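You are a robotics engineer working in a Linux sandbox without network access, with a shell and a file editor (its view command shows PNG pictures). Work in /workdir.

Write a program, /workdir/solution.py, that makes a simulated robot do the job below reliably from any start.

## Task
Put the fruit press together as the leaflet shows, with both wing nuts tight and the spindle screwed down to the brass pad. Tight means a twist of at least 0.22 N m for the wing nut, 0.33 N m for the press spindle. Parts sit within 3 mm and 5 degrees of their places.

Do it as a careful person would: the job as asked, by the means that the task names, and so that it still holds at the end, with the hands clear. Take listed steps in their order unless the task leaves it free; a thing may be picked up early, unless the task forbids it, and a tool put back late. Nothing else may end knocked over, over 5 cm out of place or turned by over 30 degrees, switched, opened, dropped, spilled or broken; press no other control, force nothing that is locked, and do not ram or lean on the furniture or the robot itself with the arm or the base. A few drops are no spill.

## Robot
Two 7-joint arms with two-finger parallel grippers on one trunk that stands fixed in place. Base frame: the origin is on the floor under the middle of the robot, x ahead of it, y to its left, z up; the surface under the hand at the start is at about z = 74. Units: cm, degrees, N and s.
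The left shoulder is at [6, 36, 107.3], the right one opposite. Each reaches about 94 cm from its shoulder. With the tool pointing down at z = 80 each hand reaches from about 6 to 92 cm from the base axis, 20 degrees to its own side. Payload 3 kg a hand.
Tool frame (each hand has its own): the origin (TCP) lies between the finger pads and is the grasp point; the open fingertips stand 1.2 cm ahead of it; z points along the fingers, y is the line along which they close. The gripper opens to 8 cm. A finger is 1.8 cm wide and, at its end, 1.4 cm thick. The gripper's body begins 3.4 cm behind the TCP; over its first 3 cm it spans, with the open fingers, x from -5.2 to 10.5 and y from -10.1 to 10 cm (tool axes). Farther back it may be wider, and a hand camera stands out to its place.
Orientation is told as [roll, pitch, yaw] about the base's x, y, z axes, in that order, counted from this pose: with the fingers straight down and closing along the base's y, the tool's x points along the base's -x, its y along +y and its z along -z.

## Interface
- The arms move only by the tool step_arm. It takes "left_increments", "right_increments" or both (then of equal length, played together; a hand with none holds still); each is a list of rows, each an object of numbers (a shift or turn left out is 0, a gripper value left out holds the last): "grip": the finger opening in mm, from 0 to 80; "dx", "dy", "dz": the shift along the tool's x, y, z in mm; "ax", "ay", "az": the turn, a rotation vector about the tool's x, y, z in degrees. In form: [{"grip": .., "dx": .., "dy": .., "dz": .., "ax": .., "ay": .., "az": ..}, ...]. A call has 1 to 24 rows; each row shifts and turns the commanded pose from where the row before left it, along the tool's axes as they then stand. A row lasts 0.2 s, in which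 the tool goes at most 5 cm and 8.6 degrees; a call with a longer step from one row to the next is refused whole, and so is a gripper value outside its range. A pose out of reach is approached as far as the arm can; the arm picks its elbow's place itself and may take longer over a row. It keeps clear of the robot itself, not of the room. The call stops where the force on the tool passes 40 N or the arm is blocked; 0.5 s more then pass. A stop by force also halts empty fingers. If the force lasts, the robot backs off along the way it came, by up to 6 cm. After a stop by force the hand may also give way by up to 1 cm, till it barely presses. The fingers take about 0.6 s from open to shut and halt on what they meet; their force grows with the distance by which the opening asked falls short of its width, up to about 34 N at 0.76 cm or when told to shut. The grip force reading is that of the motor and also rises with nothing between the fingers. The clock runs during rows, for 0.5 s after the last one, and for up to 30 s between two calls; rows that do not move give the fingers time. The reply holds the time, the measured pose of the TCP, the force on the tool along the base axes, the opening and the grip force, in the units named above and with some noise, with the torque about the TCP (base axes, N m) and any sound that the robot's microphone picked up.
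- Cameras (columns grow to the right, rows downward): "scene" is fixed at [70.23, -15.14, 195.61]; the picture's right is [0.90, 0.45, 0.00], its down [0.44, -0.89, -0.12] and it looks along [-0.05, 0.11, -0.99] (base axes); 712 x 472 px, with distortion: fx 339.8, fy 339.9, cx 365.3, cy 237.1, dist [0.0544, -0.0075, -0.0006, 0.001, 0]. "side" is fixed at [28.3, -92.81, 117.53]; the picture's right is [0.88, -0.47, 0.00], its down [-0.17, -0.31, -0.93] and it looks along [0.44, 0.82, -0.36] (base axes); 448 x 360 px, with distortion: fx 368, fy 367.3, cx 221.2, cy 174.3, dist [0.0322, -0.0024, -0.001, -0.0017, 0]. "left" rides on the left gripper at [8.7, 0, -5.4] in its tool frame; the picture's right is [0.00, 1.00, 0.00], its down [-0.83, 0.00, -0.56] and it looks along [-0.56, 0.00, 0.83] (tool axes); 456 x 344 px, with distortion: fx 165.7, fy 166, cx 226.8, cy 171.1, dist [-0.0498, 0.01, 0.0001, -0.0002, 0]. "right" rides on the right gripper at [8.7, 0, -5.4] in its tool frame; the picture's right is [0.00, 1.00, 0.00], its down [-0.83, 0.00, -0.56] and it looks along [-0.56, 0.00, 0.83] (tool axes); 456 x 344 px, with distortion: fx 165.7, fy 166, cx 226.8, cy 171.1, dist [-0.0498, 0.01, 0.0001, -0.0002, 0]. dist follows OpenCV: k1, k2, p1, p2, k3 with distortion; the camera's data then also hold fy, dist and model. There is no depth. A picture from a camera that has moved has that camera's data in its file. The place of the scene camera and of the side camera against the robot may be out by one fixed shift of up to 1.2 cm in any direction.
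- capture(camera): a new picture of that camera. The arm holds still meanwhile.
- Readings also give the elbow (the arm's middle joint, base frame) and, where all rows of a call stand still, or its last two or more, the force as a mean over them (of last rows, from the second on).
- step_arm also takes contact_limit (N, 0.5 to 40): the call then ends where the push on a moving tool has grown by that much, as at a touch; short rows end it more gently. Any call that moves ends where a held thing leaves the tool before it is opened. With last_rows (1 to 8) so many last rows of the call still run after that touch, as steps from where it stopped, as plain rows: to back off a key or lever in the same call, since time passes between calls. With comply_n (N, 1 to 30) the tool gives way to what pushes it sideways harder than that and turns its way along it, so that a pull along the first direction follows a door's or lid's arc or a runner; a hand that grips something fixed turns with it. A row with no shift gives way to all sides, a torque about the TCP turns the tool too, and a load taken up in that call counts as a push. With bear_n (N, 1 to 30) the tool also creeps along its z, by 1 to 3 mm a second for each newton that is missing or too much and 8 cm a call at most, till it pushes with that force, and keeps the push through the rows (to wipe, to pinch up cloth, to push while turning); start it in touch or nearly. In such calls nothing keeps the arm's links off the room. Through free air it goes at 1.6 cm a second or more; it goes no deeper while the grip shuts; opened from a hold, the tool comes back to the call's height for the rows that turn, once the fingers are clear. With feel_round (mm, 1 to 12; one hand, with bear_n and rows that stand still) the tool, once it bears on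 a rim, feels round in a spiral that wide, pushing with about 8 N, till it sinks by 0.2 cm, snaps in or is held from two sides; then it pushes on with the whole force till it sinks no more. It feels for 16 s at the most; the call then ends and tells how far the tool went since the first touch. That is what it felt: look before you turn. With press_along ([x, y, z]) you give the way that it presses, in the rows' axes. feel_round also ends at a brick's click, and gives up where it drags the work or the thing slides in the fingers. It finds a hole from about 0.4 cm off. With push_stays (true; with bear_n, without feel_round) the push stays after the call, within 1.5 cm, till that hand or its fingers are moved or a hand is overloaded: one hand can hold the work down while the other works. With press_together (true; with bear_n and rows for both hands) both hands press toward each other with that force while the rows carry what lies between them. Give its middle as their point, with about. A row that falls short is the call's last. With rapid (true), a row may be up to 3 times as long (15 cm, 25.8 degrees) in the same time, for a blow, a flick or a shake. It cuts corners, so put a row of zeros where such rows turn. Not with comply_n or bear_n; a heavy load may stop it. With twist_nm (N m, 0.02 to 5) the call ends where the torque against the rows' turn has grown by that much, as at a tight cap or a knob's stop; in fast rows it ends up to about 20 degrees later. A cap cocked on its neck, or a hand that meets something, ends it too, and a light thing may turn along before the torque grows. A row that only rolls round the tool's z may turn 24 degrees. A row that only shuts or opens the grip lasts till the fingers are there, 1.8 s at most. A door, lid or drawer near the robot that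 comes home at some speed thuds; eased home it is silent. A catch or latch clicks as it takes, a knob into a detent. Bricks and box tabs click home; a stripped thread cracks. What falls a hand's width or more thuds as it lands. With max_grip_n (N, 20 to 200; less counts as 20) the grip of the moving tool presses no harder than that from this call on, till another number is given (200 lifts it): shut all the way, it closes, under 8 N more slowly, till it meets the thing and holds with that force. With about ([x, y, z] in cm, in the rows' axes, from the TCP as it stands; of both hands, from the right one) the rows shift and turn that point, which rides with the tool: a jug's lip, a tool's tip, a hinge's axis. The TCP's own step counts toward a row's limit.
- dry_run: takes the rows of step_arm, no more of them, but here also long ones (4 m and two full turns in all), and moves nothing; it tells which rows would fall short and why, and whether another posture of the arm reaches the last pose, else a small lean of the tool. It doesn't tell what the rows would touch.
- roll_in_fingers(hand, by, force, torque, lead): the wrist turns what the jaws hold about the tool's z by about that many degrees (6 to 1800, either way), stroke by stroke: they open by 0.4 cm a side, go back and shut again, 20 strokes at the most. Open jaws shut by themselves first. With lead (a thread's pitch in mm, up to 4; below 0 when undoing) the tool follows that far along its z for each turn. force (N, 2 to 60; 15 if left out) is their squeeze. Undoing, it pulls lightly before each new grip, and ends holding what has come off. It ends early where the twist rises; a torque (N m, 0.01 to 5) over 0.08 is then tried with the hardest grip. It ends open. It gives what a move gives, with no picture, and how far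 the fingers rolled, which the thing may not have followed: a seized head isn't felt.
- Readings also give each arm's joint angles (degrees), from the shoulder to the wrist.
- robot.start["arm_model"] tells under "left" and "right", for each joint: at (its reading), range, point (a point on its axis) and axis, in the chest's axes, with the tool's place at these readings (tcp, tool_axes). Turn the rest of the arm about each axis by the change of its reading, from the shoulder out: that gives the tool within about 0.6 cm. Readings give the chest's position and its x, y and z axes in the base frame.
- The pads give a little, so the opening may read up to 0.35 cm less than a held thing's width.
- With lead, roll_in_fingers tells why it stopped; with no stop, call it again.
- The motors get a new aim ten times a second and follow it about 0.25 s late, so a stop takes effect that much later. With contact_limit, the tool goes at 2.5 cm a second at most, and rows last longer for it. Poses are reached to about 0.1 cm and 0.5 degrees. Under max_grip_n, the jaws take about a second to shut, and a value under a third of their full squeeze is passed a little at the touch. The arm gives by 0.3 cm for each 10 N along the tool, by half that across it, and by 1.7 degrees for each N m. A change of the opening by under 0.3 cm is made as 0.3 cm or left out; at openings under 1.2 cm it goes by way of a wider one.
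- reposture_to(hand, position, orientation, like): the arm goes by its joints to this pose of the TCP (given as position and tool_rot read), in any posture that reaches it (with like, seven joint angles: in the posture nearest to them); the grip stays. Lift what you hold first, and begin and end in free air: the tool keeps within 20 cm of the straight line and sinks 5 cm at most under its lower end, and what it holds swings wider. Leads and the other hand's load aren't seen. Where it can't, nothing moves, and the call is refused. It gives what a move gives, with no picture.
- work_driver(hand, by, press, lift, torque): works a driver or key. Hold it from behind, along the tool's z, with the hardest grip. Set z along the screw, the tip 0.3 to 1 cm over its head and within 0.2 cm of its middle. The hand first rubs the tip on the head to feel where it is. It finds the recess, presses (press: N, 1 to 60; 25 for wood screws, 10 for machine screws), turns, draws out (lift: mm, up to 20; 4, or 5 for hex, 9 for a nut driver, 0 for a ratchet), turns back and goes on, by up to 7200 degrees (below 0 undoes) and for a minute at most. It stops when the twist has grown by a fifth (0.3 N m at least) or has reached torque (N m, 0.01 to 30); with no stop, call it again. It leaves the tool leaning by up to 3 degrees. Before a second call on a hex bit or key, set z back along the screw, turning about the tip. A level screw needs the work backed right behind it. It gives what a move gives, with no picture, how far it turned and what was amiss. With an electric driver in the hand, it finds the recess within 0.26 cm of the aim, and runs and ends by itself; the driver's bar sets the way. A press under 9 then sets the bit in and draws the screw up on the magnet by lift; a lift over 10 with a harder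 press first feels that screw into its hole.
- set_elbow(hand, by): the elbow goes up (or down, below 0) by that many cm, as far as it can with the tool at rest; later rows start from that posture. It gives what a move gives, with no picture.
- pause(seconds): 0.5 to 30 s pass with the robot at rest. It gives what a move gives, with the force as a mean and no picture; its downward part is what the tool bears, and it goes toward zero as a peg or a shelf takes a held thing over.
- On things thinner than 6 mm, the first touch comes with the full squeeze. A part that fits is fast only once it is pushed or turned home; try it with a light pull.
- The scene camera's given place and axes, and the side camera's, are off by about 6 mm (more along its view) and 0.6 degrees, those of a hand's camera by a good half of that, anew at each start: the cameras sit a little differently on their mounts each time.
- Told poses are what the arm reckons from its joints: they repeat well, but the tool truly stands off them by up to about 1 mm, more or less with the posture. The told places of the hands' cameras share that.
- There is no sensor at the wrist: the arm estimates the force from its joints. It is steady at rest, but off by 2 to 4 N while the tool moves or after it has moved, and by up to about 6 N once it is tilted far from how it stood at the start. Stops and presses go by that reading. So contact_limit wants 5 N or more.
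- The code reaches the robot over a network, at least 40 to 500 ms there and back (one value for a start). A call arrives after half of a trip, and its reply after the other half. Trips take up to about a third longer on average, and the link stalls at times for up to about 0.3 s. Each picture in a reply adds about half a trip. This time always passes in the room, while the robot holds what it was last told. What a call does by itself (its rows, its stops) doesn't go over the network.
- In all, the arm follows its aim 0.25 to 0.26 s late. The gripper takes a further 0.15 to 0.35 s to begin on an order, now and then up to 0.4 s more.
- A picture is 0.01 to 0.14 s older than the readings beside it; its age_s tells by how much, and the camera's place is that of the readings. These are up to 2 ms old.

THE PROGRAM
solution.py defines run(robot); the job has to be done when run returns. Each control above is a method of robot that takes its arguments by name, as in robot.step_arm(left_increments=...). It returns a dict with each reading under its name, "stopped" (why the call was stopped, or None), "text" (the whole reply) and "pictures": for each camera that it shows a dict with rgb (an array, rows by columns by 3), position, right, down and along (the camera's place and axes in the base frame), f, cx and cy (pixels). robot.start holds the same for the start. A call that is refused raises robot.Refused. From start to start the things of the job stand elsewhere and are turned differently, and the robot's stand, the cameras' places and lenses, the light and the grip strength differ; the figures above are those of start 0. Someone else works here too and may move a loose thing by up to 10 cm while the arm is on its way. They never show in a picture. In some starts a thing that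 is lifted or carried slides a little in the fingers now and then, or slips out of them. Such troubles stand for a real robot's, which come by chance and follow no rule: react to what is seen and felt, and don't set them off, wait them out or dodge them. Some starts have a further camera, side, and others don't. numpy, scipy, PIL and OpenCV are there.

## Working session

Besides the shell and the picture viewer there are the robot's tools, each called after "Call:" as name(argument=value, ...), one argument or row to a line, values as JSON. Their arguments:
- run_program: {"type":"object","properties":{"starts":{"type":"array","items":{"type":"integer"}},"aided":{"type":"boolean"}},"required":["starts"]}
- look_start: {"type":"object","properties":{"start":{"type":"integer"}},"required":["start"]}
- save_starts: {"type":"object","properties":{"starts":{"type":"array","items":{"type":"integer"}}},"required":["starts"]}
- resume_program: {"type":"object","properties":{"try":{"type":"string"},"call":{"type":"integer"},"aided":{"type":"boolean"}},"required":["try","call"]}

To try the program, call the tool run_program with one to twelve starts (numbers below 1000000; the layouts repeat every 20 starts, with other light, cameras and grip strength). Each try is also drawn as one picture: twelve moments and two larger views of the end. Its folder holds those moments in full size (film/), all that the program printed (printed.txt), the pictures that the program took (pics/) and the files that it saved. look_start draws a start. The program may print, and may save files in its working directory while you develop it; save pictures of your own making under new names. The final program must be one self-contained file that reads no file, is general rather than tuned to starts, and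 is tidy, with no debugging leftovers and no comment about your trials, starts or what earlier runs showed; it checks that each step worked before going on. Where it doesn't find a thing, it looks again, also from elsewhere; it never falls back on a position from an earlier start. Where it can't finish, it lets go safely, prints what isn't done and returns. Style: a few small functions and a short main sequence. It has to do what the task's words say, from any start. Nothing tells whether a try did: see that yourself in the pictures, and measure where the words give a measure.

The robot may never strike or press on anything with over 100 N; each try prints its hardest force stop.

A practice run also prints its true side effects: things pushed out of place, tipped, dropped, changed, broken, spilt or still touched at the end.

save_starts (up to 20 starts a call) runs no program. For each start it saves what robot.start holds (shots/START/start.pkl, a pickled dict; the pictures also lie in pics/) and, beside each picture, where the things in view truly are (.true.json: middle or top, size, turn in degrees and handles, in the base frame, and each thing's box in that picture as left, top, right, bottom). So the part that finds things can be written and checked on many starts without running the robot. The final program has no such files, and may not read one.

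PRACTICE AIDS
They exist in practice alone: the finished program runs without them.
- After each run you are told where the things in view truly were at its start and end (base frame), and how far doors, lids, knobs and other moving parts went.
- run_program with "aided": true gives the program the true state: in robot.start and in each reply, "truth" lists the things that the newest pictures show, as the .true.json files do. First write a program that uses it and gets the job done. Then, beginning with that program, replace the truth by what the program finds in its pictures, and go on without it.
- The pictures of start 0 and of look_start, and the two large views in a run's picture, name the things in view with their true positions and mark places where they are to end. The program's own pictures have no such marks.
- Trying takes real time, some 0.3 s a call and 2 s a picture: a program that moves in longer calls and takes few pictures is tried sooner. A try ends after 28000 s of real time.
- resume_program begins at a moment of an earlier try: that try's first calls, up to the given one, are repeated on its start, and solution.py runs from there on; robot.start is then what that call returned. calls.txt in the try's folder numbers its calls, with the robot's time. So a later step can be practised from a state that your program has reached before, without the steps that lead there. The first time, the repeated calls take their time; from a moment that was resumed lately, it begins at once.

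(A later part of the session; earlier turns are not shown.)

```bash
cd /workdir && cat src/f_screw.py src/g_job.py
```

```text
# ---------------------------------------------------------------- threads

def stroke(hand, axis, angle, lead=0.0, step=22.5):
    """Poses of a hand that turns clockwise about an upright axis and follows a thread."""
    parts = np.linspace(0, angle, 1 + max(1, int(np.ceil(abs(angle) / step))))[1:]
    return [shift(*axis, -lead * part / 360) @ frame(yaw=-part) @ shift(*-axis) @ hand for part in parts]


def wound_back(arm, place):
    """The heading from which the wrist can turn farthest clockwise."""
    return arm.azimuth(place) - 45 * arm.sign + 140


def catch_thread(arm, axis, lead):
    """Presses the load on its thread and turns it in. Tells whether it then holds against a light pull."""
    arm.move(up(arm.aim, -0.18))
    arm.send(arm.rows(stroke(arm.aim, axis, 270, lead, 15)))
    show(arm, "  turned in")  # dev
    turned_in = arm.pose
    arm.move(up(turned_in, 0.55))
    show(arm, "  pulled")  # dev
    holds = arm.pose[2, 3] < turned_in[2, 3] + 0.25
    arm.move(turned_in)
    return holds


def resists(arm, axis):
    """Turns on in small steps. Tells whether the twist rises well over what counts as tight."""
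    twists = [0, 0]
    for _ in range(20):
        arm.send(arm.rows(stroke(arm.aim, axis, 2.5)) + [{}, {}])
        twists.append(arm.torque[2])
        if twists[-1] > 0.95 or np.mean(twists[-3:]) > 0.6 or len(twists) > 7 and np.mean(twists[-6:]) < 0.12:
            break
    print("  twists", np.array(twists[2:]))  # dev
    return twists[-1] > 0.95 or np.mean(twists[-3:]) > 0.6 or np.mean(twists[-6:]) > 0.45


def regrip(arm, axis, height, angle, lift, width):
    """Lets go of the load, turns back by that angle and takes it again. It tries again a little further on if it misses."""
    for angle in (angle, -30, -30):
        end = tool((*axis, height), heading(arm.pose @ DOWN))
        poses = [up(end, lift), *stroke(up(end, lift), axis, -angle)]
        arm.send([{"grip": 52.0}] + arm.rows(poses + [up(poses[-1], -lift)]) + [{}, {"grip": 0.0}])
        if abs(arm.opening - width) < 0.4:
            return
    raise Setback(f"the fingers missed the {arm.load.name}")


def screw_down(arm, axis, lead, heights, lift, expected):
    """Turns the load by half turns until it is tight, gripping it between those heights. Tells how many turns that took."""
    width, last, turned, doubted = arm.opening, wound_back(arm, arm.pose) - 225, 0, False
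    for _ in range(int(3 * expected) + 8):
        if arm.angles(arm.pose)[2] < last + 60:
            regrip(arm, axis, np.clip(arm.aim[2, 3], *heights), 180, lift, width)
        before, angle = arm.pose, arm.angles(arm.aim)[2] - last
        step = 22.5 if turned < 0.6 * expected - 0.5 else 11
        stopped = arm.send(arm.rows(stroke(arm.aim, axis, angle, lead, step)), twist_nm=0.45)
        turned += (arm.angles(before)[2] - arm.angles(arm.pose)[2]) / 360
        show(arm, "  stroke %s %.2f" % (axis, turned))  # dev
        if stopped and resists(arm, axis):
            if turned > 0.7 * expected or doubted:
                return turned
            regrip(arm, axis, np.clip(arm.aim[2, 3], *heights), 0, 0, width)
            doubted = True
        elif not stopped and abs(angle - 180) < 50:
            axis = 0.3 * axis + 0.35 * (before + arm.pose)[:2, 3]
    raise Setback(f"the {arm.load.name} does not get tight")


def fasten(bench, arm, thing, grasps, top, lead, travel, lift):
    """Takes a thing and screws it down by that travel, on the thread that begins at a place on the crossbar."""
    bar = bench.bar
    fetch(bench, arm, thing, grasps, bar, turns(top, 45))
    seat = top @ frame(yaw=wound_back(arm, bar.pose @ top) - heading(bar.pose @ top @ inv(arm.held) @ DOWN))
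    bench.cross(arm, up(bar.pose @ seat, 1) @ inv(arm.held))
    for aside in ASIDE[:8]:
        line_up(bench, arm, bar, seat, 0.9)
        goal = beside(arm, bar.pose @ seat, aside)
        arm.go(up(goal, 0.6) @ inv(arm.held))
        touched = arm.move(up(goal, -0.6) @ inv(arm.held), pace=0.15, contact_limit=6)
        print("  touch at", (arm.pose @ arm.held - goal)[2, 3])  # dev
        if touched and catch_thread(arm, goal[:2, 3], lead):
            break
    else:
        raise Setback(f"the {thing.name} does not catch its thread")
    height, expected = goal[2, 3] + grasps[0].pose[2, 3], travel / lead - 0.75
    turned = screw_down(arm, goal[:2, 3], lead, (height - travel + 0.1, height - 0.2), lift, expected)
    print(f"The {thing.name} is tight at {arm.torque[2]:.2f} N m, after {turned + 0.75:.1f} turns.")
    if turned < 0.4 * expected:
        print("That is sooner than it should be: it may not be all the way down.")
    thing.attach(bar, up(top, -travel) @ frame(yaw=heading(arm.pose @ arm.held) - heading(bar.pose)), 0)
    release(arm, 3.2)
    verify_dev(bench, arm, thing)  # dev


# ---------------------------------------------------------------- the steps of the leaflet

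def seat_ring(bench):
    bench.find(bench.ring)
    sight_rods(bench, bench.left)
    transfer(bench, bench.left, bench.ring, wall_grasps(6.15, 1.5, 2.2), bench.pan, turns(shift(z=FLOOR), 180),
             [ROD_TOP - FLOOR, SHOULDER - FLOOR])


def vacant(bench, base, seats):
    return [seat for seat in seats if all(apart(seat, stave.local) > 1.5 for stave in bench.staves if stave.base is base)]


def move_stave(bench, arm, stave, base, seats):
    grasps = [Grasp(abs(x) + 0.02 * abs(pitch), tool((x, 0, 9.6 + 0.006 * abs(pitch)), yaw, pitch), 1.0, 1.6)
              for x in (0, 0.6, -0.6) for yaw in (0, 180) for pitch in (0, 7, -7, 15, -15, 26, -26, 36)]
    seats = [turn for seat in seats for turn in turns(seat, 180)]
    transfer(bench, arm, stave, grasps, base, seats, [1.6 if base is bench.ring else 2.0])


def seat_stave(bench, stave):
    """Fills the free socket farthest from the left arm; one beyond its reach by way of the right arm."""
    ring, left, right = bench.ring, bench.left, bench.right
    free = vacant(bench, ring, SOCKETS)
    goal = max(free, key=lambda socket: apart(ring.pose @ socket, shift(*left.shoulder)))
    try:
        move_stave(bench, left, stave, ring, [goal])
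    except NoWay:
        shared = [socket for socket in free if right.stretch(ring.pose @ socket @ tool((0, 0, 20))) < -4]
        move_stave(bench, left, stave, ring, shared)
        move_stave(bench, right, stave, ring, [goal])


def seat_hoop(bench):
    transfer(bench, bench.right, bench.hoop, wall_grasps(6.1, 1.45, 2.1), bench.ring, turns(shift(z=9.15), 15), [1.25])


def seat_ram(bench):
    bench.find(bench.ram)
    middle = shift(*np.clip(off_centre(bench, bench.right, bench.ring), -0.12, 0.12)) @ bench.ring.pose
    seats = turns(inv(bench.ring.pose) @ middle, 15)
    transfer(bench, bench.right, bench.ram, top_grasps(10.1, 3.8, 15), bench.ring, seats, [10.9, 2.0])


def centre_ram(bench):
    """The ram has much play in the ring: slides it to the middle if it stands off."""
    arm, ram = bench.right, bench.ram
    for _ in range(3):
        miss = off_centre(bench, arm, ram)
        if norm(miss) < 0.18:
            break
        grasp, middle = choose(bench, arm, ram, top_grasps(9.9, 3.8, 15, (0, 15, -15)), [shift(*miss) @ ram.pose])
        bench.travel(arm, over(grasp.on(ram.pose), 3), grip=5.4)
        arm.go(grasp.on(ram.pose), pace=1)
        arm.grip(0)
        arm.go(shift(*miss) @ arm.aim)
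        ram.put(middle, ram.base)
        release(arm, 1.6)


def seat_pad(bench):
    grasps = top_grasps(2.2, 2.35, 15, (0, 15, -15, 25))
    transfer(bench, bench.right, bench.pad, grasps, bench.ram, turns(shift(z=10.1), 15), [0.7])


def seat_bar(bench):
    bench.find(bench.bar)
    centre_ram(bench)
    transfer(bench, bench.right, bench.bar, top_grasps(1.5, 3.2, 180, (0,), 2.0), bench.pan, turns(shift(z=SHOULDER), 180),
             [ROD_TOP - SHOULDER])


def fasten_nut(bench, nut, rod):
    top = rod @ shift(z=ROD_TOP - SHOULDER)
    arm = bench.right if bench.right.stretch(bench.bar.pose @ top @ tool((0, 0, 6))) < -1 else bench.left
    fasten(bench, arm, nut, top_grasps(1.5, 1.7, 180, (0,), 1.9), top, 0.15, 1.0, 0)


def stand_spindle(bench):
    """Takes the spindle by its shaft and stands it in the block, from where it can be taken by its head."""
    arm, block = bench.right, bench.block
    grasps = [Grasp(cost, frame(yaw=roll) @ inv(LYING) @ tool((2.7, 0, 1.6), 0, pitch), 1.3, 1.6)
              for cost, pitch in ((0, -20), (0.3, -13))
              for roll in ((0,) if bench.spindle.rest is LYING else (0, 20, -20, 180, 160, 200))]
    seat = fetch(bench, arm, bench.spindle, grasps, block, turns(shift(z=0.6), 15))
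    bench.travel(arm, up(block.pose @ seat, 3) @ inv(arm.held) @ shift(z=-7))
    bench.sight(block, [arm.look()], 6, (SPINDLE, arm.pose @ arm.held))
    insert(bench, arm, block, seat, [3.0])


def fasten_spindle(bench):
    arm, spindle, grasps = bench.right, bench.spindle, [Grasp(0, tool((0, 0, 7.9), yaw), 2.35, 2.0) for yaw in (90, 270)]
    bench.find(spindle)
    if not handy(bench, arm, spindle, grasps, spindle.pose, np.inf):
        stand_spindle(bench)
    fasten(bench, arm, spindle, grasps, shift(z=1.2), 0.4, 1.7, 2.0)


# ---------------------------------------------------------------- setbacks

def ways_to_rest(thing):
    """Groups of poses in which a fallen thing may be let go on the table, the best first.
    A squat thing drops upright from a lean, and a nut also from the tip of a wing."""
    def leaning(angle, *yaws):
        return [grounded(thing.shape, frame(pitch=angle) @ frame(yaw=yaw + half)) for yaw in yaws for half in (0, 180)]

    groups = {PAD: [leaning(20, 0) + leaning(160, 0), leaning(35, 0) + leaning(145, 0)], STAVE: [leaning(90, 0, 90)],
              NUT: [leaning(25, 90, 70, 110), leaning(90, 0), leaning(90, 10, -10)]}
    return [[rest, rest @ thing.twin] for rest in thing.rests] + groups.get(thing.shape, [])


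def rescues(bench, thing):
    """Grasps for a fallen thing and places to take it to, the best first. Last, a small thing is just moved into the open."""
    for rests in ways_to_rest(thing):
        yield pinches(thing), [place for place in bench.free_places(thing, rests)
                               if thing.marks or strain(bench.left, tool(carry(place, STAVE.middle) + (0, 0, 5)), 12) < 0.6]
    if thing.shape in (NUT, PAD):
        places = bench.free_places(thing, [grounded(thing.shape, thing.pose)], 9)
        yield grabs(thing), [place for place in places if apart(place, thing.pose) > 8]


def retrieve(bench, thing):
    """Looks for a thing that has fallen and brings it a step nearer to standing on the table.
    What could be mistaken for it is made sure of first."""
    for nut in bench.nuts:
        if thing in bench.nuts and not nut.askew:
            with contextlib.suppress(Setback):
                bench.find(nut)
    if not bench.search(thing) or not thing.askew:
        return
    print("  lies", thing.name, six(thing.pose @ shift(*thing.shape.middle)))  # dev
    movable = [stave for stave in bench.staves if stave.base and bench.ring.base and not bench.hoop.base]
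    arms = sorted(bench.arms, key=lambda arm: arm is not bench.nearer(thing))
    for ignored, (grasps, places), arm in itertools.product(([], movable), rescues(bench, thing), arms):
        try:
            grasp, place = choose(bench, arm, thing, grasps, places, ignored)
        except NoWay:
            continue
        staves = in_the_way(grasp.on(thing.pose), grasp.width + grasp.play, ignored)
        print("  in the way", len(staves))  # dev
        if staves:
            return clear_away(bench, staves)
        take(bench, arm, thing, grasp)
        return set_down(bench, arm, place)
    raise NoWay(f"no way to pick up the fallen {thing.name}")


def clear_away(bench, staves):
    """Moves staves from the rack to the ring, or from the ring back to the rack."""
    for stave in staves:
        if stave.base is bench.rack:
            seat_stave(bench, stave)
        else:
            move_stave(bench, bench.left, stave, bench.rack, vacant(bench, bench.rack, SLOTS))


def unload(bench, arm):
    """Puts the load on a free place; failing that, lowers it where it is until it touches and lets go."""
    def cost(place):
        hand = place @ inv(arm.held)
        return strain(arm, hand, 16) + crowding(bench, arm, hand, arm.opening + 1.6, thing, place)

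    thing = arm.load
    with contextlib.suppress(Setback):
        stuck = arm.move(up(arm.aim, 3), pace=0.5, contact_limit=15)
        place = min(bench.free_places(thing, thing.rests), key=cost, default=None)
        if not stuck and place is not None and cost(place) < np.inf:
            set_down(bench, arm, place)
            thing.askew = True
    if arm.load:
        thing.lose(arm.pose[:2, 3])
        arm.load = None
        arm.move(up(arm.aim, TABLE + 1.6 - arm.aim[2, 3]), pace=0.5, contact_limit=7)
        thing.lay(arm.pose @ arm.held, askew=True)
        release(arm, 2)


def recover(bench):
    """Frees the hands, and takes no place for granted any more."""
    for arm in bench.arms:
        if arm.busy: snapshot(View(arm.robot.capture(camera=arm.side)["pictures"][arm.side], arm), [], "setback")  # dev
        try:
            if arm.load:
                unload(bench, arm)
            elif arm.busy:
                arm.move(arm.within_reach(up(arm.aim, 3), 0.3), pace=1, grip=min(8, arm.opening + 2))
        except Setback as setback:
            print(f"Setback: {setback}.")
    for thing in bench.things:
        thing.sure = False


# ---------------------------------------------------------------- the job

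def steps(bench):
    """What is still to do, first things first."""
    if bench.top is None:
        yield "the survey of the table", Bench.survey
    for arm, thing in ((bench.right, bench.bar), (bench.left, bench.ring)):
        if not arm.calibrated:
            yield f"the check of the {arm.side} camera", Bench.calibrate, arm, thing
    for thing in bench.things:
        if thing.askew:
            yield f"picking up the {thing.name}", retrieve, thing
    if not bench.ring.base:
        yield "the ring", seat_ring
    for stave in sorted(bench.staves, key=lambda stave: (bool(stave.base), stave.pose[1, 3])):
        if stave.base is not bench.ring:
            yield "the staves", seat_stave, stave
    for thing, step in ((bench.hoop, seat_hoop), (bench.ram, seat_ram), (bench.pad, seat_pad), (bench.bar, seat_bar)):
        if not thing.base:
            yield f"the {thing.name}", step
    nuts = sorted((nut for nut in bench.nuts if not nut.base),
                  key=lambda nut: np.inf if nut.local is None else nut.pose[1, 3] - nut.pose[0, 3])
    rods = [rod for rod in RODS if all(apart(rod, nut.local) > 5 for nut in bench.nuts if nut.base)]
    for nut, rod in zip(nuts, sorted(rods, key=lambda rod: (bench.bar.pose @ rod)[1, 3])):
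        yield "the wing nuts", fasten_nut, nut, rod
    if bench.spindle.base is not bench.bar:
        yield "the spindle", fasten_spindle


def run(robot):
    bench, setbacks = Bench(robot), collections.Counter()
    for _ in range(150):
        name, step, *args = next(steps(bench), (None, None))
        progress = sum(thing.base in (bench.pan, bench.ring, bench.ram, bench.bar) for thing in bench.things)
        if not step or setbacks[progress] >= 10:
            break
        print("#####", step.__name__); bench.left.send([{}]); dump(bench)  # dev
        try:
            step(bench, *args)
        except (Setback, ArithmeticError, ValueError) as setback:
            if not isinstance(setback, Setback): import traceback; print("Setback BUG", traceback.format_exc())  # dev
            print(f"Setback with {name}: {setback}.")
            setbacks[progress] += 1
            recover(bench)
    with contextlib.suppress(Setback):
        bench.park(bench.left if bench.left.busy else bench.right)
    print(f"Not done: {name} and all that follows." if step else "The press is together.")
```

```bash
cd /workdir && cat src/c_arm.py && sed -n 435,475p runs/039_start205/log.txt
```

```text
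# ---------------------------------------------------------------- the arms

class Setback(Exception):
    """A step did not go as planned."""


class NoWay(Setback):
    """An arm cannot take a thing from where it is to where it should go."""


class OutOfReach(Setback):
    """A hand has come only near to where it should go."""


class Arm:
    def __init__(self, robot, side):
        self.robot, self.side, self.skew = robot, side, np.eye(4)
        self.sign = 1 if side == "left" else -1
        self.shoulder = np.add(robot.start["chest position"], (6, 36 * self.sign, 0))
        self.read(robot.start)
        self.aim, self.settled = self.pose.copy(), 1
        self.load, self.held, self.knocked, self.busy, self.calibrated = None, None, False, True, False

    def read(self, reply):
        self.reply = reply
        roll, pitch, yaw = reply[self.side + "_tool_rot"]
        self.pose = frame(reply[self.side + "_position"], yaw, pitch, roll) @ DOWN
        self.opening = reply[self.side + "_opening"]
        self.force = np.array(reply[self.side + "_ft_force"], float)
        self.torque = np.array(reply[self.side + "_torque"], float)

    def order(self, control, **arguments):
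        try:
            self.read(control(**arguments))
        except self.robot.Refused as refusal:
            raise Setback(f"the {self.side} arm refused a move ({refusal})")

    def send(self, rows, **options):
        """Plays rows and keeps track of the commanded pose. Tells why they stopped, or None."""
        for first in range(0, len(rows), 24):
            batch, before = rows[first:first + 24], self.pose
            self.order(self.robot.step_arm, **{self.side + "_increments": batch}, **options)
            for row in batch:
                six = np.array([row.get(key, 0.0) for key in ("dx", "dy", "dz", "ax", "ay", "az")])
                self.aim = self.aim @ nudge(six / [10, 10, 10, 1, 1, 1])
            miss = offset(self.aim, self.pose)
            if self.reply["stopped"] or norm(miss[:3]) > 1.5 or norm(miss[3:]) > 5:
                self.aim, self.settled = self.pose.copy(), 1
            if self.reply["stopped"]: show(self, "  STOP")  # dev
            if self.load and self.opening < 0.3:
                thing, self.load = self.load, None
                thing.lose((before + self.pose)[:2, 3] / 2)
                raise Setback(f"the {thing.name} has slipped out of the fingers")
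            if self.reply["stopped"]:
                return self.reply["stopped"]
        return None

    def rows(self, poses):
        rows, last = [], self.aim
        for pose in poses:
            six = offset(last, pose) * [10, 10, 10, 1, 1, 1]
            rows.append(dict(zip(("dx", "dy", "dz", "ax", "ay", "az"), map(float, six))))
            last = pose
        return rows

    def azimuth(self, pose):
        return bearing(pose[:3, 3] - self.shoulder)

    def angles(self, pose):
        """The hand's tilt about the base's x and y, and its yaw in the turn that the wrist can take."""
        yaw = self.azimuth(pose) - 45 * self.sign + self.twist(pose)
        return np.r_[offset(np.eye(4), pose @ DOWN @ frame(yaw=-yaw))[3:5], yaw]

    def stretch(self, pose):
        """How far the wrist has to be from the shoulder, less what the arm can span."""
        way = carry(inv(pose), self.shoulder) + (0, 0, 20.7)
        return np.hypot(norm(way[:2]) - 8.8, way[2]) - 71.9

    def forearm(self, pose):
        """The forearm's pose for a hand's pose: at the wrist, with x toward the raised elbow and z along the wrist's hinge."""
        elbow = self.shoulder
        for _ in range(3):
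            wrist = pose @ frame((0, 0, -20.7), bearing(carry(inv(pose), elbow))) @ shift(x=8.8)
            way = self.shoulder - wrist[:3, 3]
            rise = np.arcsin(way[2] / norm(way)) + np.arccos(min(1, (way @ way + 39.3 ** 2 - 32.6 ** 2) / (78.6 * norm(way))))
            elbow = wrist[:3, 3] + 39.3 * polar(np.cos(rise), bearing(way), np.sin(rise))
        hinge = wrist @ ACROSS
        return hinge @ frame(yaw=bearing(carry(inv(hinge), elbow)))

    def twist(self, pose):
        """How far the wrist is turned from the middle of its range."""
        return wrap(heading(pose @ DOWN) - self.azimuth(pose) + 45 * self.sign)

    def within_reach(self, pose, spare=2.5):
        while self.stretch(pose) > -spare and norm(pose[:2, 3] - self.shoulder[:2]) > 30:
            pose = shift(*polar(-0.5, self.azimuth(pose))) @ pose
        while self.stretch(pose) < -50:
            pose = up(pose, 1)
        return pose

    def reaches(self, poses):
        """Asks the robot whether the hand could pass through these poses."""
        steps = [step for a, b in zip((self.aim, *poses), poses) for step in self.path(a, b)[::-12][::-1]]
        try:
            reply = self.robot.dry_run(**{self.side + "_increments": self.rows(steps[-24:])})
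        except self.robot.Refused:
            return True
        if any("would fall short" in key for key in reply): print("dry", reply["text"][:300])  # dev
        return not any("would fall short" in key for key in reply)

    def path(self, start, end, pace=4.0):
        """Poses along a straight line, eased at both ends."""
        first, last = (np.r_[pose[:3, 3], self.angles(pose)] for pose in (start, end))
        change = last - first
        if norm(offset(start, end)[3:]) < 25:
            change[5] = wrap(change[5])
        count = max(norm(change[:3]) / pace, (norm(change[3:5]) + abs(change[5])) / 8.3)
        weights = np.ones(1) if count < 0.5 else np.r_[0.5, np.ones(max(0, int(np.ceil(count)) - 1)), 0.5]
        stations = first + np.outer(np.cumsum(weights) / weights.sum(), change)
        return [nudge([*six[:5], 0]) @ frame(yaw=six[5]) @ DOWN for six in stations]

    def move(self, *poses, pace=4.0, grip=None, **options):
        steps = [step for a, b in zip((self.aim, *poses), poses) for step in self.path(a, b, pace)]
        rows = self.rows(steps)
        if grip is not None:
            rows[0]["grip"] = float(10 * grip)
        return self.send(rows, **options)

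    def go(self, *poses, pace=4.0, grip=None):
        """A move through free air."""
        stopped = self.move(*poses, pace=pace, grip=grip)
        miss = offset(poses[-1], self.pose)
        if stopped:
            raise Setback(f"the {self.side} hand did not arrive ({stopped})")
        if norm(miss[:3]) > 0.6 or norm(miss[3:]) > 2.5:
            print("reach", six(self.pose @ DOWN), self.reply[self.side + "_joint angles"], miss)  # dev
            raise OutOfReach(f"the {self.side} hand does not reach its place")
        self.settled = min(self.settled + 1, 8)
        self.aim = self.aim @ nudge(offset(self.aim, self.pose) / self.settled)

    def raise_elbow(self):
        """Undoes the elbow's slow drift to the side, which would wind the shoulder up to its end."""
        swing, lift, swivel = self.reply[self.side + "_joint angles"][:3]
        if self.load or lean(self.pose @ DOWN) > 35:
            return
        if max(abs(swivel), abs(swing + self.sign * self.azimuth(self.pose))) > 65 and self.pose[0, 3] < 72:
            self.unwind()
        elif abs(swivel) > 20 and abs(lift) > 12:
            self.order(self.robot.set_elbow, hand=self.side, by=20)
            self.aim, self.settled = self.pose.copy(), 1
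            print("  elbow", swing, lift, swivel, self.reply[self.side + "_joint angles"][:3])  # dev

    def unwind(self):
        """Rises high over everything, and goes by the joints into a posture with the elbow up."""
        before = self.reply[self.side + "_joint angles"]  # dev
        self.move(up(self.aim, max(0, TABLE + 33 - self.aim[2, 3])))
        high = self.within_reach(tool((*self.pose[:2, 3], TABLE + 33), heading(self.pose @ DOWN)))
        like = [-self.sign * self.azimuth(high), -15, 0, 135, 0, 60, np.clip(self.sign * self.twist(high) - 45, -200, 110)]
        self.order(self.robot.reposture_to, hand=self.side, position=high[:3, 3].tolist(),
                   orientation=[0, 0, float(heading(high @ DOWN))], like=list(map(float, like)))
        self.aim, self.settled = self.pose.copy(), 1
        print("  unwind", before, self.reply[self.side + "_joint angles"], six(self.pose @ DOWN), self.reply["stopped"])  # dev

    def grip(self, opening, **options):
        self.send([{"grip": float(10 * opening)}], **options)

    def look(self):
        self.send([{}])
        return View(self.robot.capture(camera=self.side)["pictures"][self.side], self)
  stroke [ 63.48 -14.25] 5.45 t=1041.1 [ 63.49 -14.29  92.63  -0.1    0.1  136.  ] F [ 0.5 -1.7  0.2] T [ 0.12 -0.12  0.09] open 1.68 26.1 stopped in row 4 (right hand): the torque grew by the amount 
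  twists [-0.06  0.26  0.54  0.56  0.63  0.74]
The nut is tight at 0.74 N m, after 6.2 turns.
    [s062]
##### fasten_nut
=== state at 1054.8
spot nut [ 47.   -22.33  74.     0.     0.   135.  ] 0.83
  sight nut [  0.4    1.13  -0.     0.     0.   -87.15] 0.85
choose nut 0.03 [ 45.92 -22.85  75.5    0.     0.    47.85] [63.2   4.11 93.34  0.    0.   90.87]
  sight nut [-0.04 -0.01  0.    0.    0.   -0.48] 0.76
  sight nut [0.   0.02 0.   0.   0.   0.3 ] 0.8
  shut t=1078.2 [ 45.9  -22.85  75.51  -0.1    0.    47.7 ] F [ 0.5 -0.2  0.7] T [ 0.08 -0.05 -0.24] open 1.73 26.0  
  held [-0.05  0.03 -0.02 -0.01  0.01  0.04] 0.77
  slid? [-0.01  0.02  0.21  0.    0.01  0.06] 0.43 False
  sight bar [-0.16 -0.04 -0.04  0.    0.   -0.14] 0.82
    [s063]
  miss [ 0.02 -0.11  0.1   0.01  0.11 -0.13]
  STOP t=1093.8 [  63.31    3.95   93.32   -0.1     0.1  -140.2 ] F [0.1 0.2 1.3] T [ 0.23 -0.18 -0.4 ] open 1.73 26.2 stopped in row 10 (right hand): the force on the tool change 
  touch at 0.034192831632694265
  STOP t=1095.9 [  63.21    4.12   93.2    -0.5     0.2  -145.3 ] F [ 0.7  0.3 -0.5] T [ 0.05  0.06 -0.14] open 1.63 26.3 stopped in row 2 (right hand): the force on the tool passed  {'stops so far': '1, the hardest at 40 N'}
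  turned in t=1095.9 [  63.21    4.12   93.2    -0.5     0.2  -145.3 ] F [ 0.7  0.3 -0.5] T [ 0.05  0.06 -0.14] open 1.63 26.3 stopped in row 2 (right hand): the force on the tool passed  {'stops so far': '1, the hardest at 40 N'}
  pulled t=1096.9 [  63.2     4.14   93.8    -0.6     0.2  -145.3 ] F [-1.4 -0.4 -1.2] T [ 0.03 -0.24 -0.2 ] open 1.63 26.3  {'stops so far': '1, the hardest at 40 N'}
  held [ 0.05  0.03  0.01  0.    0.   -0.01] 0.49
  slid? [ 0.    0.03  0.04  0.   -0.   -0.02] 0.51 False
  sight bar [ 0.05 -0.07  0.01  0.    0.    0.04] 0.8
    [s064]
  miss [ 0.02  0.07  0.05 -0.09  0.21 -0.17]
  STOP t=1104.0 [  63.22    4.09   93.1    -0.1    -0.1  -139.8 ] F [0.6 0.3 0.8] T [ 0.16  0.13 -0.32] open 1.63 25.7 stopped in row 8 (right hand): the force on the tool changed {'stops so far': '1, the hardest at 40 N'}
  touch at -0.20009159653154995
  turned in t=1109.3 [ 63.41   4.1   93.     0.3   -0.4  -49.6 ] F [4.3 7.4 1.9] T [ 0.1   0.19 -0.13] open 1.63 25.6  {'stops so far': '1, the hardest at 40 N'}
  pulled t=1110.3 [ 63.41   4.1   93.01   0.2   -0.4  -49.5 ] F [ 3.9  5.5 -8.9] T [ 0.02  0.15 -0.15] open 1.63 25.9  {'stops so far': '1, the hardest at 40 N'}
  stroke [63.34  4.  ] 0.38 t=1118.2 [63.08  4.23 92.93  0.2   0.1  -5.3 ] F [-5.4  4.7  0.1] T [ 0.1   0.05 -0.21] open 1.63 26.1  {'stops so far': '1, the hardest at 40 N'}
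  stroke [63.27  4.11] 0.88 t=1127.6 [63.25  4.2  92.79  0.1  -0.2  -4.9 ] F [ 2.9  5.5 -0.5] T [-0.02 -0.2  -0.26] open 1.63 26.1  {'stops so far': '1, the hardest at 40 N'}
  stroke [63.27  4.17] 1.38 t=1135.7 [63.26  4.2  92.77  0.1  -0.1  -5.5 ] F [0.5 2.9 2.4] T [ 0.1  -0.11 -0.29] open 1.63 25.9  {'stops so far': '1, the hardest at 40 N'}
  stroke [63.26  4.19] 1.88 t=1144.5 [63.28  4.21 92.62  0.1   0.1  -5.4 ] F [1.1 3.5 1.2] T [ 0.18 -0.07 -0.3 ] open 1.63 25.5  {'stops so far': '1, the hardest at 40 N'}
  stroke [63.27  4.21] 2.38 t=1151.9 [63.24  4.22 92.58  0.1   0.   -5.4 ] F [-1.1 -0.8  0.2] T [ 0.28 -0.04 -0.11] open 1.63 26.0  {'stops so far': '1, the hardest at 40 N'}
  stroke [63.28  4.21] 2.88 t=1159.8 [63.23  4.2  92.49  0.1  -0.   -5.5 ] F [-3.3  1.9  0.5] T [ 0.12 -0.13 -0.33] open 1.63 25.8  {'stops so far': '1, the hardest at 40 N'}
  stroke [63.27  4.21] 3.38 t=1167.1 [63.24  4.19 92.44  0.1   0.   -5.4 ] F [ 0.8  3.8 -0.2] T [ 0.16 -0.04 -0.22] open 1.63 26.2  {'stops so far': '1, the hardest at 40 N'}
  stroke [63.26  4.2 ] 3.88 t=1177.8 [63.27  4.21 92.35  0.1   0.   -5.1 ] F [1.2 3.2 0.5] T [ 0.02 -0.11 -0.3 ] open 1.63 25.6  {'stops so far': '1, the hardest at 40 N'}
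  stroke [63.26  4.21] 4.38 t=1189.8 [63.25  4.2  92.34  0.1   0.   -5.2 ] F [1.1 4.5 0.6] T [-0.01  0.09 -0.31] open 1.63 26.5  {'stops so far': '1, the hardest at 40 N'}
  stroke [63.26  4.21] 4.88 t=1199.4 [63.26  4.22 92.38  0.1   0.1  -5.2 ] F [ 0.9  3.9 -0.3] T [ 0.02  0.01 -0.33] open 1.63 26.2  {'stops so far': '1, the hardest at 40 N'}
```

```bash
cd /workdir && cat src/a_geom.py
```

```text
"""Puts the fruit press together in the leaflet's order: ring, staves, hoop, ram, pad, crossbar, wing nuts, spindle.

The parts are found by their colours and placed by fitting their edges to the hand cameras' pictures.
Every step is checked; after a setback the hands are freed, fallen parts are picked up and the step is tried again.
"""
import collections
import contextlib
import copy
import functools
import heapq
import itertools

import cv2
import numpy as np
from scipy.ndimage import map_coordinates
from scipy.spatial import ConvexHull, cKDTree
from scipy.spatial.transform import Rotation


# ---------------------------------------------------------------- poses (cm, degrees)

def frame(at=(0, 0, 0), yaw=0.0, pitch=0.0, roll=0.0):
    pose = np.eye(4)
    pose[:3, :3] = Rotation.from_euler("xyz", [roll, pitch, yaw], degrees=True).as_matrix()
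    pose[:3, 3] = at
    return pose


def shift(x=0.0, y=0.0, z=0.0):
    pose = np.eye(4)
    pose[:3, 3] = x, y, z
    return pose


def nudge(six):
    """The pose that a shift and a rotation vector describe."""
    pose = shift(*six[:3])
    pose[:3, :3] = cv2.Rodrigues(np.radians(np.array(six[3:6], float)))[0]
    return pose


def up(pose, height):
    return shift(z=height) @ pose


def offset(a, b):
    """Shift and rotation vector from pose a to pose b, in the axes of a."""
    step = inv(a) @ b
    return np.r_[step[:3, 3], Rotation.from_matrix(step[:3, :3]).as_rotvec(degrees=True)]


def carry(pose, points):
    return np.asarray(points, float) @ pose[:3, :3].T + pose[:3, 3]


def heading(pose):
    return np.degrees(np.arctan2(pose[1, 0] - pose[0, 1], pose[0, 0] + pose[1, 1]))


def bearing(way):
    return np.degrees(np.arctan2(way[1], way[0]))


def lean(pose):
    return np.degrees(np.arccos(np.clip(pose[2, 2], -1, 1)))


def level(pose):
    return frame(pose[:3, 3], heading(pose))


def turns(pose, step):
    return [pose @ frame(yaw=yaw) for yaw in range(0, 360, step)]


def unrolled(pose):
    """A lying thing's pose, rolled about its z until its y is level."""
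    return pose @ frame(yaw=np.degrees(np.arctan2(pose[2, 1], pose[2, 0])))


def apart(a, b):
    return norm(a[:3, 3] - b[:3, 3])


def wrap(angle, period=360.0):
    return (angle + period / 2) % period - period / 2


def polar(radius, angle, z=0.0):
    return np.array([radius * np.cos(np.radians(angle)), radius * np.sin(np.radians(angle)), z])


inv, norm = np.linalg.inv, np.linalg.norm
DOWN = np.diag([-1.0, 1.0, -1.0, 1.0])


def tool(at, yaw=0.0, pitch=0.0):
    """A hand that points down; a positive pitch raises its camera."""
    return frame(at, yaw, pitch) @ DOWN


# ---------------------------------------------------------------- solids

def line(a, b, gap=0.3):
    """Points and directions along a straight edge, clear of its ends."""
    length = norm(np.subtract(b, a))
    trim = min(0.25, 0.3 * length) / length
    along = np.linspace(trim, 1 - trim, max(3, int(length / gap)))[:, None]
    return np.hstack([a + along * np.subtract(b, a), np.subtract(b, a) / length + 0 * along])


def circle(radius, at=(0, 0, 0), gap=0.3):
    angle = np.linspace(0, 2 * np.pi, max(20, int(2 * np.pi * radius / gap)), endpoint=False)
    c, s = np.cos(angle), np.sin(angle)
    return np.c_[at + radius * np.c_[c, s, 0 * c], -s, c, 0 * c]


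def rectangle(x, y, pose):
    corners = carry(pose, np.array([(-1, -1, 0), (1, -1, 0), (1, 1, 0), (-1, 1, 0)]) * [x / 2, y / 2, 0])
    return np.vstack([line(corners[k - 1], corners[k]) for k in range(4)])


def slab(start, way, half):
    """Where rays enter and leave the layers between -half and half."""
    way = np.where(abs(way) < 1e-9, 1e-9, way)
    a, b = (-half - start) / way, (half - start) / way
    return np.minimum(a, b), np.maximum(a, b)


def outside(excess):
    return norm(np.maximum(excess, 0), axis=1) + np.minimum(excess.max(1), 0)


class Box:
    def __init__(self, x, y, z, pose=np.eye(4)):
        spans = np.sort(np.array([s if np.ndim(s) else (-s / 2, s / 2) for s in (x, y, z)], float))
        self.pose = pose @ shift(*spans.mean(1))
        self.back = inv(self.pose)
        self.half = np.diff(spans)[:, 0] / 2

    def skin(self):
        axes = [np.linspace(-h, h, 2 + int(2 * h / 0.9)) for h in self.half]
        grid = np.stack(np.meshgrid(*axes), -1).reshape(-1, 3)
        return grid[(abs(grid) > self.half - 1e-6).any(1)]

    def distance(self, points):
        return outside(abs(points) - self.half)

    def hides(self, points, eye, grow):
        enter, leave = slab(points, eye - points, self.half + grow)
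        return np.maximum(enter.max(1), 0) < np.minimum(leave.min(1), 1)

    def outline(self, eye):
        edges = [np.zeros((0, 6))]
        for k, a, b in itertools.product(range(3), (-1, 1), (-1, 1)):
            i, j = (k + 1) % 3, (k + 2) % 3
            if (a * eye[i] > self.half[i]) != (b * eye[j] > self.half[j]):
                ends = np.tile(self.half, (2, 1))
                ends[:, i], ends[:, j], ends[0, k] = a * self.half[i], b * self.half[j], -self.half[k]
                edges.append(line(*ends))
        return np.vstack(edges)


class Tube:
    def __init__(self, radius, z, bore=0.0, pose=np.eye(4)):
        self.pose = pose @ shift(z=np.mean(z))
        self.back = inv(self.pose)
        self.radius, self.bore, self.half = radius, bore, (z[1] - z[0]) / 2

    def skin(self):
        levels = np.linspace(-self.half, self.half, 2 + int(2 * self.half / 0.9))
        return np.vstack([circle(r, (0, 0, z), 0.9)[:, :3] for z in levels for r in {self.radius, self.bore or self.radius}])

    def distance(self, points):
        r = norm(points[:, :2], axis=1)
        radial = np.maximum(r - self.radius, self.bore - r) if self.bore else r - self.radius
        return outside(np.c_[radial, abs(points[:, 2]) - self.half])

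    def hides(self, points, eye, grow):
        way = eye - points
        a = (way[:, :2] ** 2).sum(1) + 1e-12
        middle = -(points[:, :2] * way[:, :2]).sum(1) / a
        miss = ((points[:, :2] + middle[:, None] * way[:, :2]) ** 2).sum(1)
        outer, inner = (np.sqrt(np.maximum(max(r, 0) ** 2 - miss, 0) / a) for r in (self.radius + grow, self.bore - grow))
        enter, leave = slab(points[:, 2], way[:, 2], self.half + grow)
        enter, leave = np.maximum(np.maximum(enter, 0), middle - outer), np.minimum(np.minimum(leave, 1), middle + outer)
        return (enter < leave) & ~((enter > middle - inner) & (leave < middle + inner))

    def outline(self, eye):
        edges = [np.zeros((0, 6))]
        for end, (radius, side) in itertools.product((-1, 1), ((self.radius, 1), (self.bore, -1))):
            if radius:
                rim = circle(radius, (0, 0, end * self.half))
                wall_seen = side * ((eye - rim[:, :3])[:, :2] * rim[:, :2]).sum(1) > 0
                edges.append(rim[wall_seen != (end * eye[2] > self.half)])
        if norm(eye[:2]) > self.radius:
            for side in (-1, 1):
                angle = bearing(eye) + side * np.degrees(np.arccos(self.radius / norm(eye[:2])))
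                edges.append(line(polar(self.radius, angle, -self.half), polar(self.radius, angle, self.half)))
        return np.vstack(edges)


class Shape:
    """Solids, and the rims of the dark holes in their upper faces."""

    def __init__(self, solids, holes=(), drawn=None):
        self.solids, self.drawn = solids, solids[:drawn]
        self.holes = np.vstack([np.zeros((0, 6)), *holes])
        self.skin = np.vstack([carry(s.pose, s.skin()) for s in solids])
        self.low, self.high = self.skin.min(0), self.skin.max(0)
        self.middle = (self.low + self.high) / 2

    def distance(self, points):
        return np.min([s.distance(carry(s.back, points)) for s in self.solids], axis=0)

    def hides(self, points, eye, grow):
        return np.any([s.hides(carry(s.back, points), carry(s.back, eye), grow) for s in self.solids], axis=0)

    def edges(self, eye):
        """The edges seen from an eye: rows of point, direction and a flag for the rim of a hole."""
        facing = eye[2] - self.holes[:, 2] > 0.15 * norm(eye - self.holes[:, :3], axis=1)
        rows = [np.c_[self.holes, np.ones(len(self.holes))][facing]]
        for solid in self.drawn:
            edge = solid.outline(carry(solid.back, eye))
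            rows.append(np.c_[carry(solid.pose, edge[:, :3]), edge[:, 3:] @ solid.pose[:3, :3].T, np.zeros(len(edge))])
        rows = np.vstack(rows)
        return rows[~self.hides(rows[:, :3], eye, -0.02)]


class Backdrop(Shape):
    """A thing that also blots out the edges in front of it, being of the same colour."""

    def hides(self, points, eye, grow):
        return super().hides(3 * points - 2 * eye, eye, grow)


def joined(parts):
    """One shape from several (shape, pose) pairs."""
    solids, holes = [], []
    for shape, pose in parts:
        holes.append(np.c_[carry(pose, shape.holes[:, :3]), shape.holes[:, 3:] @ pose[:3, :3].T])
        for solid in map(copy.copy, shape.drawn):
            solid.pose, solid.back = pose @ solid.pose, inv(pose @ solid.pose)
            solids.append(solid)
    return Shape(solids, holes)


def grounded(shape, pose):
    """A shape turned as in that pose, with its middle over the origin and its lowest point level with it."""
    return shift(*-carry(pose, shape.middle)[:2], -carry(pose, shape.skin)[:, 2].min()) @ pose


# ---------------------------------------------------------------- the parts, each with its origin under its middle

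TABLE = 74.0
ROD, FLOOR, SHOULDER, ROD_TOP = 9.2, 3.0, 15.2, 17.8
RODS = [shift(x=side * ROD) for side in (1, -1)]
SOCKETS = [frame(polar(6.0, angle, 0.4), angle - 90) for angle in range(15, 360, 30)]
SLOTS = [shift(4.6 * (k - 2.5), row, 0.6) for row in (3, -3) for k in range(6)]
ACROSS = frame(roll=90)

PAN = Shape([Tube(11.97, (2.5, 4.38), 11.5)]
            + [Tube(0.7, (FLOOR + 3, SHOULDER), pose=rod) for rod in RODS]
            + [Tube(0.4, (SHOULDER, ROD_TOP), pose=rod) for rod in RODS]
            + [Tube(0.7, (FLOOR, FLOOR + 3), pose=rod) for rod in RODS] + [Tube(11.5, (2.4, FLOOR))]
            + [Box(2.4, (side * 12, side * 14.3), (2.5, 4.0)) for side in (1, -1)], drawn=5)
RIM, POSTS = Shape(PAN.solids[:1]), Shape(PAN.solids[1:5])
TIPS = Shape([Tube(0.76, (SHOULDER - 0.11, SHOULDER - 0.1), pose=rod) for rod in RODS] + PAN.solids[3:5], drawn=2)
RING = Shape([Tube(7.24, (0, 2.0), 5.08)] + [Tube(1.4, (0, 0.8), 0.8, rod) for rod in RODS],
             [rectangle(2.48, 1.08, socket @ shift(z=1.6)) for socket in SOCKETS])
RACK = Shape([Box(27.85, 9.93, (0, 2.6))], [rectangle(2.65, 1.25, slot @ shift(z=2.0)) for slot in SLOTS])
STAVE = Shape([Box(2.32, 0.98, (0, 9.96))])
HOOP = Shape([Tube(7.14, (0, 1.43), 5.05)])
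RAM = Shape([Tube(4.81, (0, 1.78)), Tube(1.9, (1.8, 10.8))], [circle(1.24, (0, 0, 10.8), 0.2)])
PAD = Shape([Tube(1.18, (0, 1.52))])
BAR = Shape([Box(22.0, 3.2, (0, 1.6))],
            [circle(0.7, (0, 0, 1.6), 0.15)] + [circle(0.47, (side * ROD, 0, 1.6)) for side in (1, -1)])
WING = frame((1.33, 0, 1.33), pitch=-66) @ np.diag([1.33, 1, 0.67, 1]) @ ACROSS
NUT = Shape([Tube(0.88, (0, 1.2))] + [Tube(0.66, (-0.17, 0.17), pose=frame(yaw=yaw) @ WING) for yaw in (0, 180)],
            [circle(0.41, (0, 0, 1.2))])
BLOCK = Shape([Box(6.0, 6.0, (0, 3.6))], [circle(0.8, (0, 0, 3.6), 0.15)])
SPINDLE = Shape([Tube(0.72, (-4.93, 4.93), pose=shift(z=7.55) @ ACROSS), Tube(1.19, (6.5, 8.57)), Tube(0.66, (0.6, 6.5)),
                 Tube(0.5, (0, 0.6))])
LYING = frame((7.52, 0, 0.59), pitch=-84.8)
TUMBLED = [grounded(NUT, frame(pitch=pitch, roll=roll)) for pitch, roll in ((0, 0), (20, 90), (-20, 90), (0, 127))]
SHEET = Shape([Box((0, 0.3), 42, (0, 29.7), frame((0, 0, 0.45), pitch=30))])
LEAFLET = Shape([Box((-0.5, 1), 43, (0, 32.5), frame(pitch=30)), Box((0, 16), 43, (0, 0.5))])

PALM = Shape([Box(4.4, 20.4, (-7, -3.4)), Box(6.4, 20.4, (-11.5, -7)), Box((-5.2, -2), 3.2, (-8.6, -4.2)),
              Box((7.8, 11.3), 2.8, (-8.2, -4.2)), Box((2, 8), 1.2, (-9.5, -6.5)), Tube(4.5, (-22, -11.5)),
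              Box((-2, 7), (-9, 0), (-16, -11.5)), Tube(5.5, (-29, -22))])
FOREARM = Shape([Tube(5.6, (-12, 12)), Box((0, 20), 9, 22)])


@functools.lru_cache
def fingers(opening):
    layers = ((1.8, 0, 1.4, -0.7, 1.2), (2.1, 0.6, 2.2, -1.9, -0.7), (2.1, 0.6, 2.7, -3.5, -1.9))
    return Shape([Box(width, (side * (opening / 2 + inner), side * (opening / 2 + outer)), (back, front))
                  for side in (1, -1) for width, inner, outer, back, front in layers])
```

```bash
cd /workdir && grep -n "seat_ring" runs/039_start207/log.txt runs/039_start211/log.txt; sed -n '/seat_ring/,/seat_stave/p' runs/039_start211/log.txt | cut -c1-190 | head -90
```

```text
runs/039_start207/log.txt:49:##### seat_ring
runs/039_start207/log.txt:65:##### seat_ring
runs/039_start211/log.txt:49:##### seat_ring
##### seat_ring
=== state at 124.7
  elbow 7.9 54.6 41.7 [15.9, 50.0, 26.2]
  elbow 15.9 50.4 26.1 [21.7, 48.6, 15.9]
spot pan [59.31 -3.86 74.    0.    0.    0.  ] 0.94
  sight pan [-0.   -0.    0.02  0.    0.    0.17] 0.79
  elbow 25.1 45.1 34.4 [40.1, 40.4, 12.7]
  rods [ 0.11  0.04 -0.05  0.    0.    0.58] 0.54
    [s000]
    [s001]
choose ring 0.54 [ 68.32  35.31  75.54   0.     0.   -31.48] [  64.24   -6.79   78.49    0.      0.   -114.87]
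  sight ring [ 0.12 -0.02 -0.    0.    0.   -0.01] 0.95
  sight ring [-0.03  0.   -0.01  0.    0.   -0.  ] 0.95
  shut t=177.0 [ 68.37  35.33  75.55   0.1    0.1  -31.6 ] F [-0.3  0.3  1.2] T [-0.02  0.05  0.05] open 2.21 20.9  
  held [-0.01  0.04 -0.04 -0.2  -0.11 -0.27] 0.96
  slid? [-0.    0.04 -0.04 -0.22 -0.13 -0.29] 0.95 False
  sight pan [ 0.15  0.06  0.03  0.    0.   -0.06] 0.78
    [s002]
  held [-0.01  0.02 -0.   -0.   -0.06 -0.03] 0.95
  slid? [-0.01  0.02 -0.   -0.   -0.07 -0.03] 0.95 False
  sight pan [0.15 0.07 0.04 0.   0.   0.25] 0.77
    [s003]
  miss [ 0.   -0.01 -0.01 -0.17 -0.1  -0.12]
  lowered, 12.68 left t=195.3 [  64.19   -6.69   91.14   -0.2     0.1  -115.4 ] F [ 0.1  1.2 -2.9] T [-0.2  -0.07  0.09] open 2.21 21.2  
  held [ 0.01 -0.03 -0.02 -0.01  0.02  0.01] 0.91
  slid? [ 0.01 -0.03 -0.02 -0.02  0.02  0.01] 0.91 False
  sight pan [0.12 0.06 0.06 0.   0.   0.28] 0.8
    [s004]
  miss [-0.11 -0.07 -0.   -0.15 -0.09 -0.13]
  held [ 0.03  0.03  0.02 -0.45 -2.04 -0.53] 0.89
  slid? [ 0.04  0.02  0.01 -0.53 -2.25 -0.62] 0.9 False
  lowered, 11.43 left t=202.7 [  64.24   -6.73   89.94   -0.2     0.2  -115.2 ] F [ 3.   1.6 -3.5] T [ 0.02 -0.1   0.18] open 2.21 21.1  
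  held [-0.    0.    0.03 -0.23 -0.15 -0.15] 0.9
  slid? [-0.    0.    0.03 -0.24 -0.17 -0.16] 0.9 False
  sight pan [0.13 0.08 0.05 0.   0.   0.86] 0.84
    [s005]
  miss [-0.01 -0.05 -0.06  0.22 -0.05  0.35]
  held [ 0.01  0.01 -0.02 -0.05 -0.33  0.08] 0.3
  slid? [ 0.05 -0.04 -0.06  0.42 -5.19 -0.39] 0.88 True
  lowered, 11.72 left t=212.5 [  64.2    -6.71   90.09   -0.9     2.4  -116.1 ] F [ 3.5 -1.2 -0.2] T [-0.15 -0.09  0.12] open 2.21 21.2  
  held [ 0.03  0.02  0.04 -0.43 -0.77 -0.04] 0.92
  slid? [ 0.04  0.02  0.03 -0.46 -0.85 -0.08] 0.92 False
  sight pan [0.15 0.09 0.03 0.   0.   0.31] 0.89
    [s006]
  miss [-0.02  0.02 -0.09  0.07 -0.97  0.27]
  held [ 0.01  0.02 -0.02 -0.04 -0.03 -0.05] 0.94
  slid? [ 0.01  0.02 -0.02 -0.04 -0.04 -0.05] 0.94 False
  sight pan [0.17 0.11 0.04 0.   0.   0.2 ] 0.88
    [s007]
  miss [-0.05 -0.06  0.02 -0.09  0.03 -0.09]
  held [ 0.08  0.04  0.03  0.08 -0.28 -0.25] 0.38
  slid? [ 0.07 -0.   -0.01  0.56 -5.46  0.23] 0.91 True
  lowered, 11.73 left t=226.3 [  64.06   -6.92   90.07   -1.1     8.2  -116.8 ] F [ 0.4  1.  -0.9] T [-0.09 -0.01  0.22] open 2.21 21.3  
  held [-0.05 -0.01  0.02 -0.24 -0.86  0.14] 0.96
  slid? [-0.05 -0.01  0.02 -0.27 -0.94  0.12] 0.96 False
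  sight pan [0.17 0.11 0.02 0.   0.   0.14] 0.94
    [s008]
  miss [ 0.02 -0.05 -0.05 -0.15 -0.66 -0.17]
  STOP t=235.1 [  64.22   -6.71   90.67   -0.7    14.8  -116.4 ] F [ 1.5 -0.2 -1.7] T [-0.15 -0.02  0.21] open 2.23 20.8 stopped in row 5 (left hand): the force on the tool changed  
  lowered, 12.22 left t=235.1 [  64.22   -6.71   90.67   -0.7    14.8  -116.4 ] F [ 1.5 -0.2 -1.7] T [-0.15 -0.02  0.21] open 2.23 20.8 stopped in row 5 (left hand): the force on the tool ch
  held [ 0.06  0.01 -0.    0.36 -0.86 -0.15] 0.95
  slid? [ 0.06  0.01 -0.01  0.36 -0.94 -0.19] 0.95 False
  sight pan [0.15 0.12 0.02 0.   0.   0.17] 0.93
    [s009]
  miss [ 0.04 -0.07  0.01 -0.53 -0.5   0.6 ]
  held [-0.01  0.02 -0.02 -0.05  0.85 -0.41] 0.94
  slid? [-0.01  0.02 -0.02 -0.05  0.92 -0.4 ] 0.95 False
  STOP t=251.5 [  64.25   -6.94   79.4    -0.2    14.5  -116.7 ] F [ 1.1  0.2 -3.9] T [-0.17  0.03 -0.04] open 2.23 21.0 stopped in row 5 (left hand): the force on the tool changed  
  lowered, 0.95 left t=251.5 [  64.25   -6.94   79.4    -0.2    14.5  -116.7 ] F [ 1.1  0.2 -3.9] T [-0.17  0.03 -0.04] open 2.23 21.0 stopped in row 5 (left hand): the force on the tool cha
  STOP t=253.5 [  64.09   -6.89   89.77   -0.2    15.   -116.5 ] F [2.5 0.7 0.3] T [-0.06  0.21  0.1 ] open 0.0 15.9 stopped in row 6 (left hand): the held thing left the tool;  
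Setback with the ring: the ring has slipped out of the fingers.
    [s010]
##### retrieve
=== state at 256.4
  elbow -7.7 39.6 37.9 [9.6, 34.1, 15.6]
    cand [ 58.84  -3.97  77.96  -0.1    0.05 -85.12] 0.98 0.49 0
    cand [58.5  -4.25 75.    0.    0.   95.  ] 0.0 -0.87 0
    cand [59.1  -4.25 75.    0.    0.   95.  ] 0.0 -0.87 0
    cand [57.9  -4.25 75.    0.    0.   95.  ] 0.0 -0.86 0
    cand [58.5  -3.65 75.    0.    0.   95.  ] 0.0 -0.87 0
    cand [58.5  -4.85 75.    0.    0.   95.  ] 0.0 -0.87 0
    cand [58.84 -3.97 77.96  0.11 -0.04 -6.39] 0.65 0.56 0
    cand [58.84 -3.97 77.96  0.06  0.08  4.91] 0.88 0.55 0
    cand [ 58.84  -3.97  77.96  -0.01   0.12 -25.09] 0.88 0.57 0
    cand [58.84 -3.97 77.96  0.06  0.08  4.91] 0.88 0.55 0
    cand [58.84 -3.97 77.96  0.06  0.08  4.91] 0.88 0.55 0
    cand [58.84 -3.97 77.96  0.1   0.04 34.91] 0.87 0.54 0
  search 0 1.18 [ 58.84  -3.97  77.96  -0.1    0.05 -85.12]
    [s011]
  elbow 11.7 16.8 21.3 [11.7, 16.9, 21.3]
```

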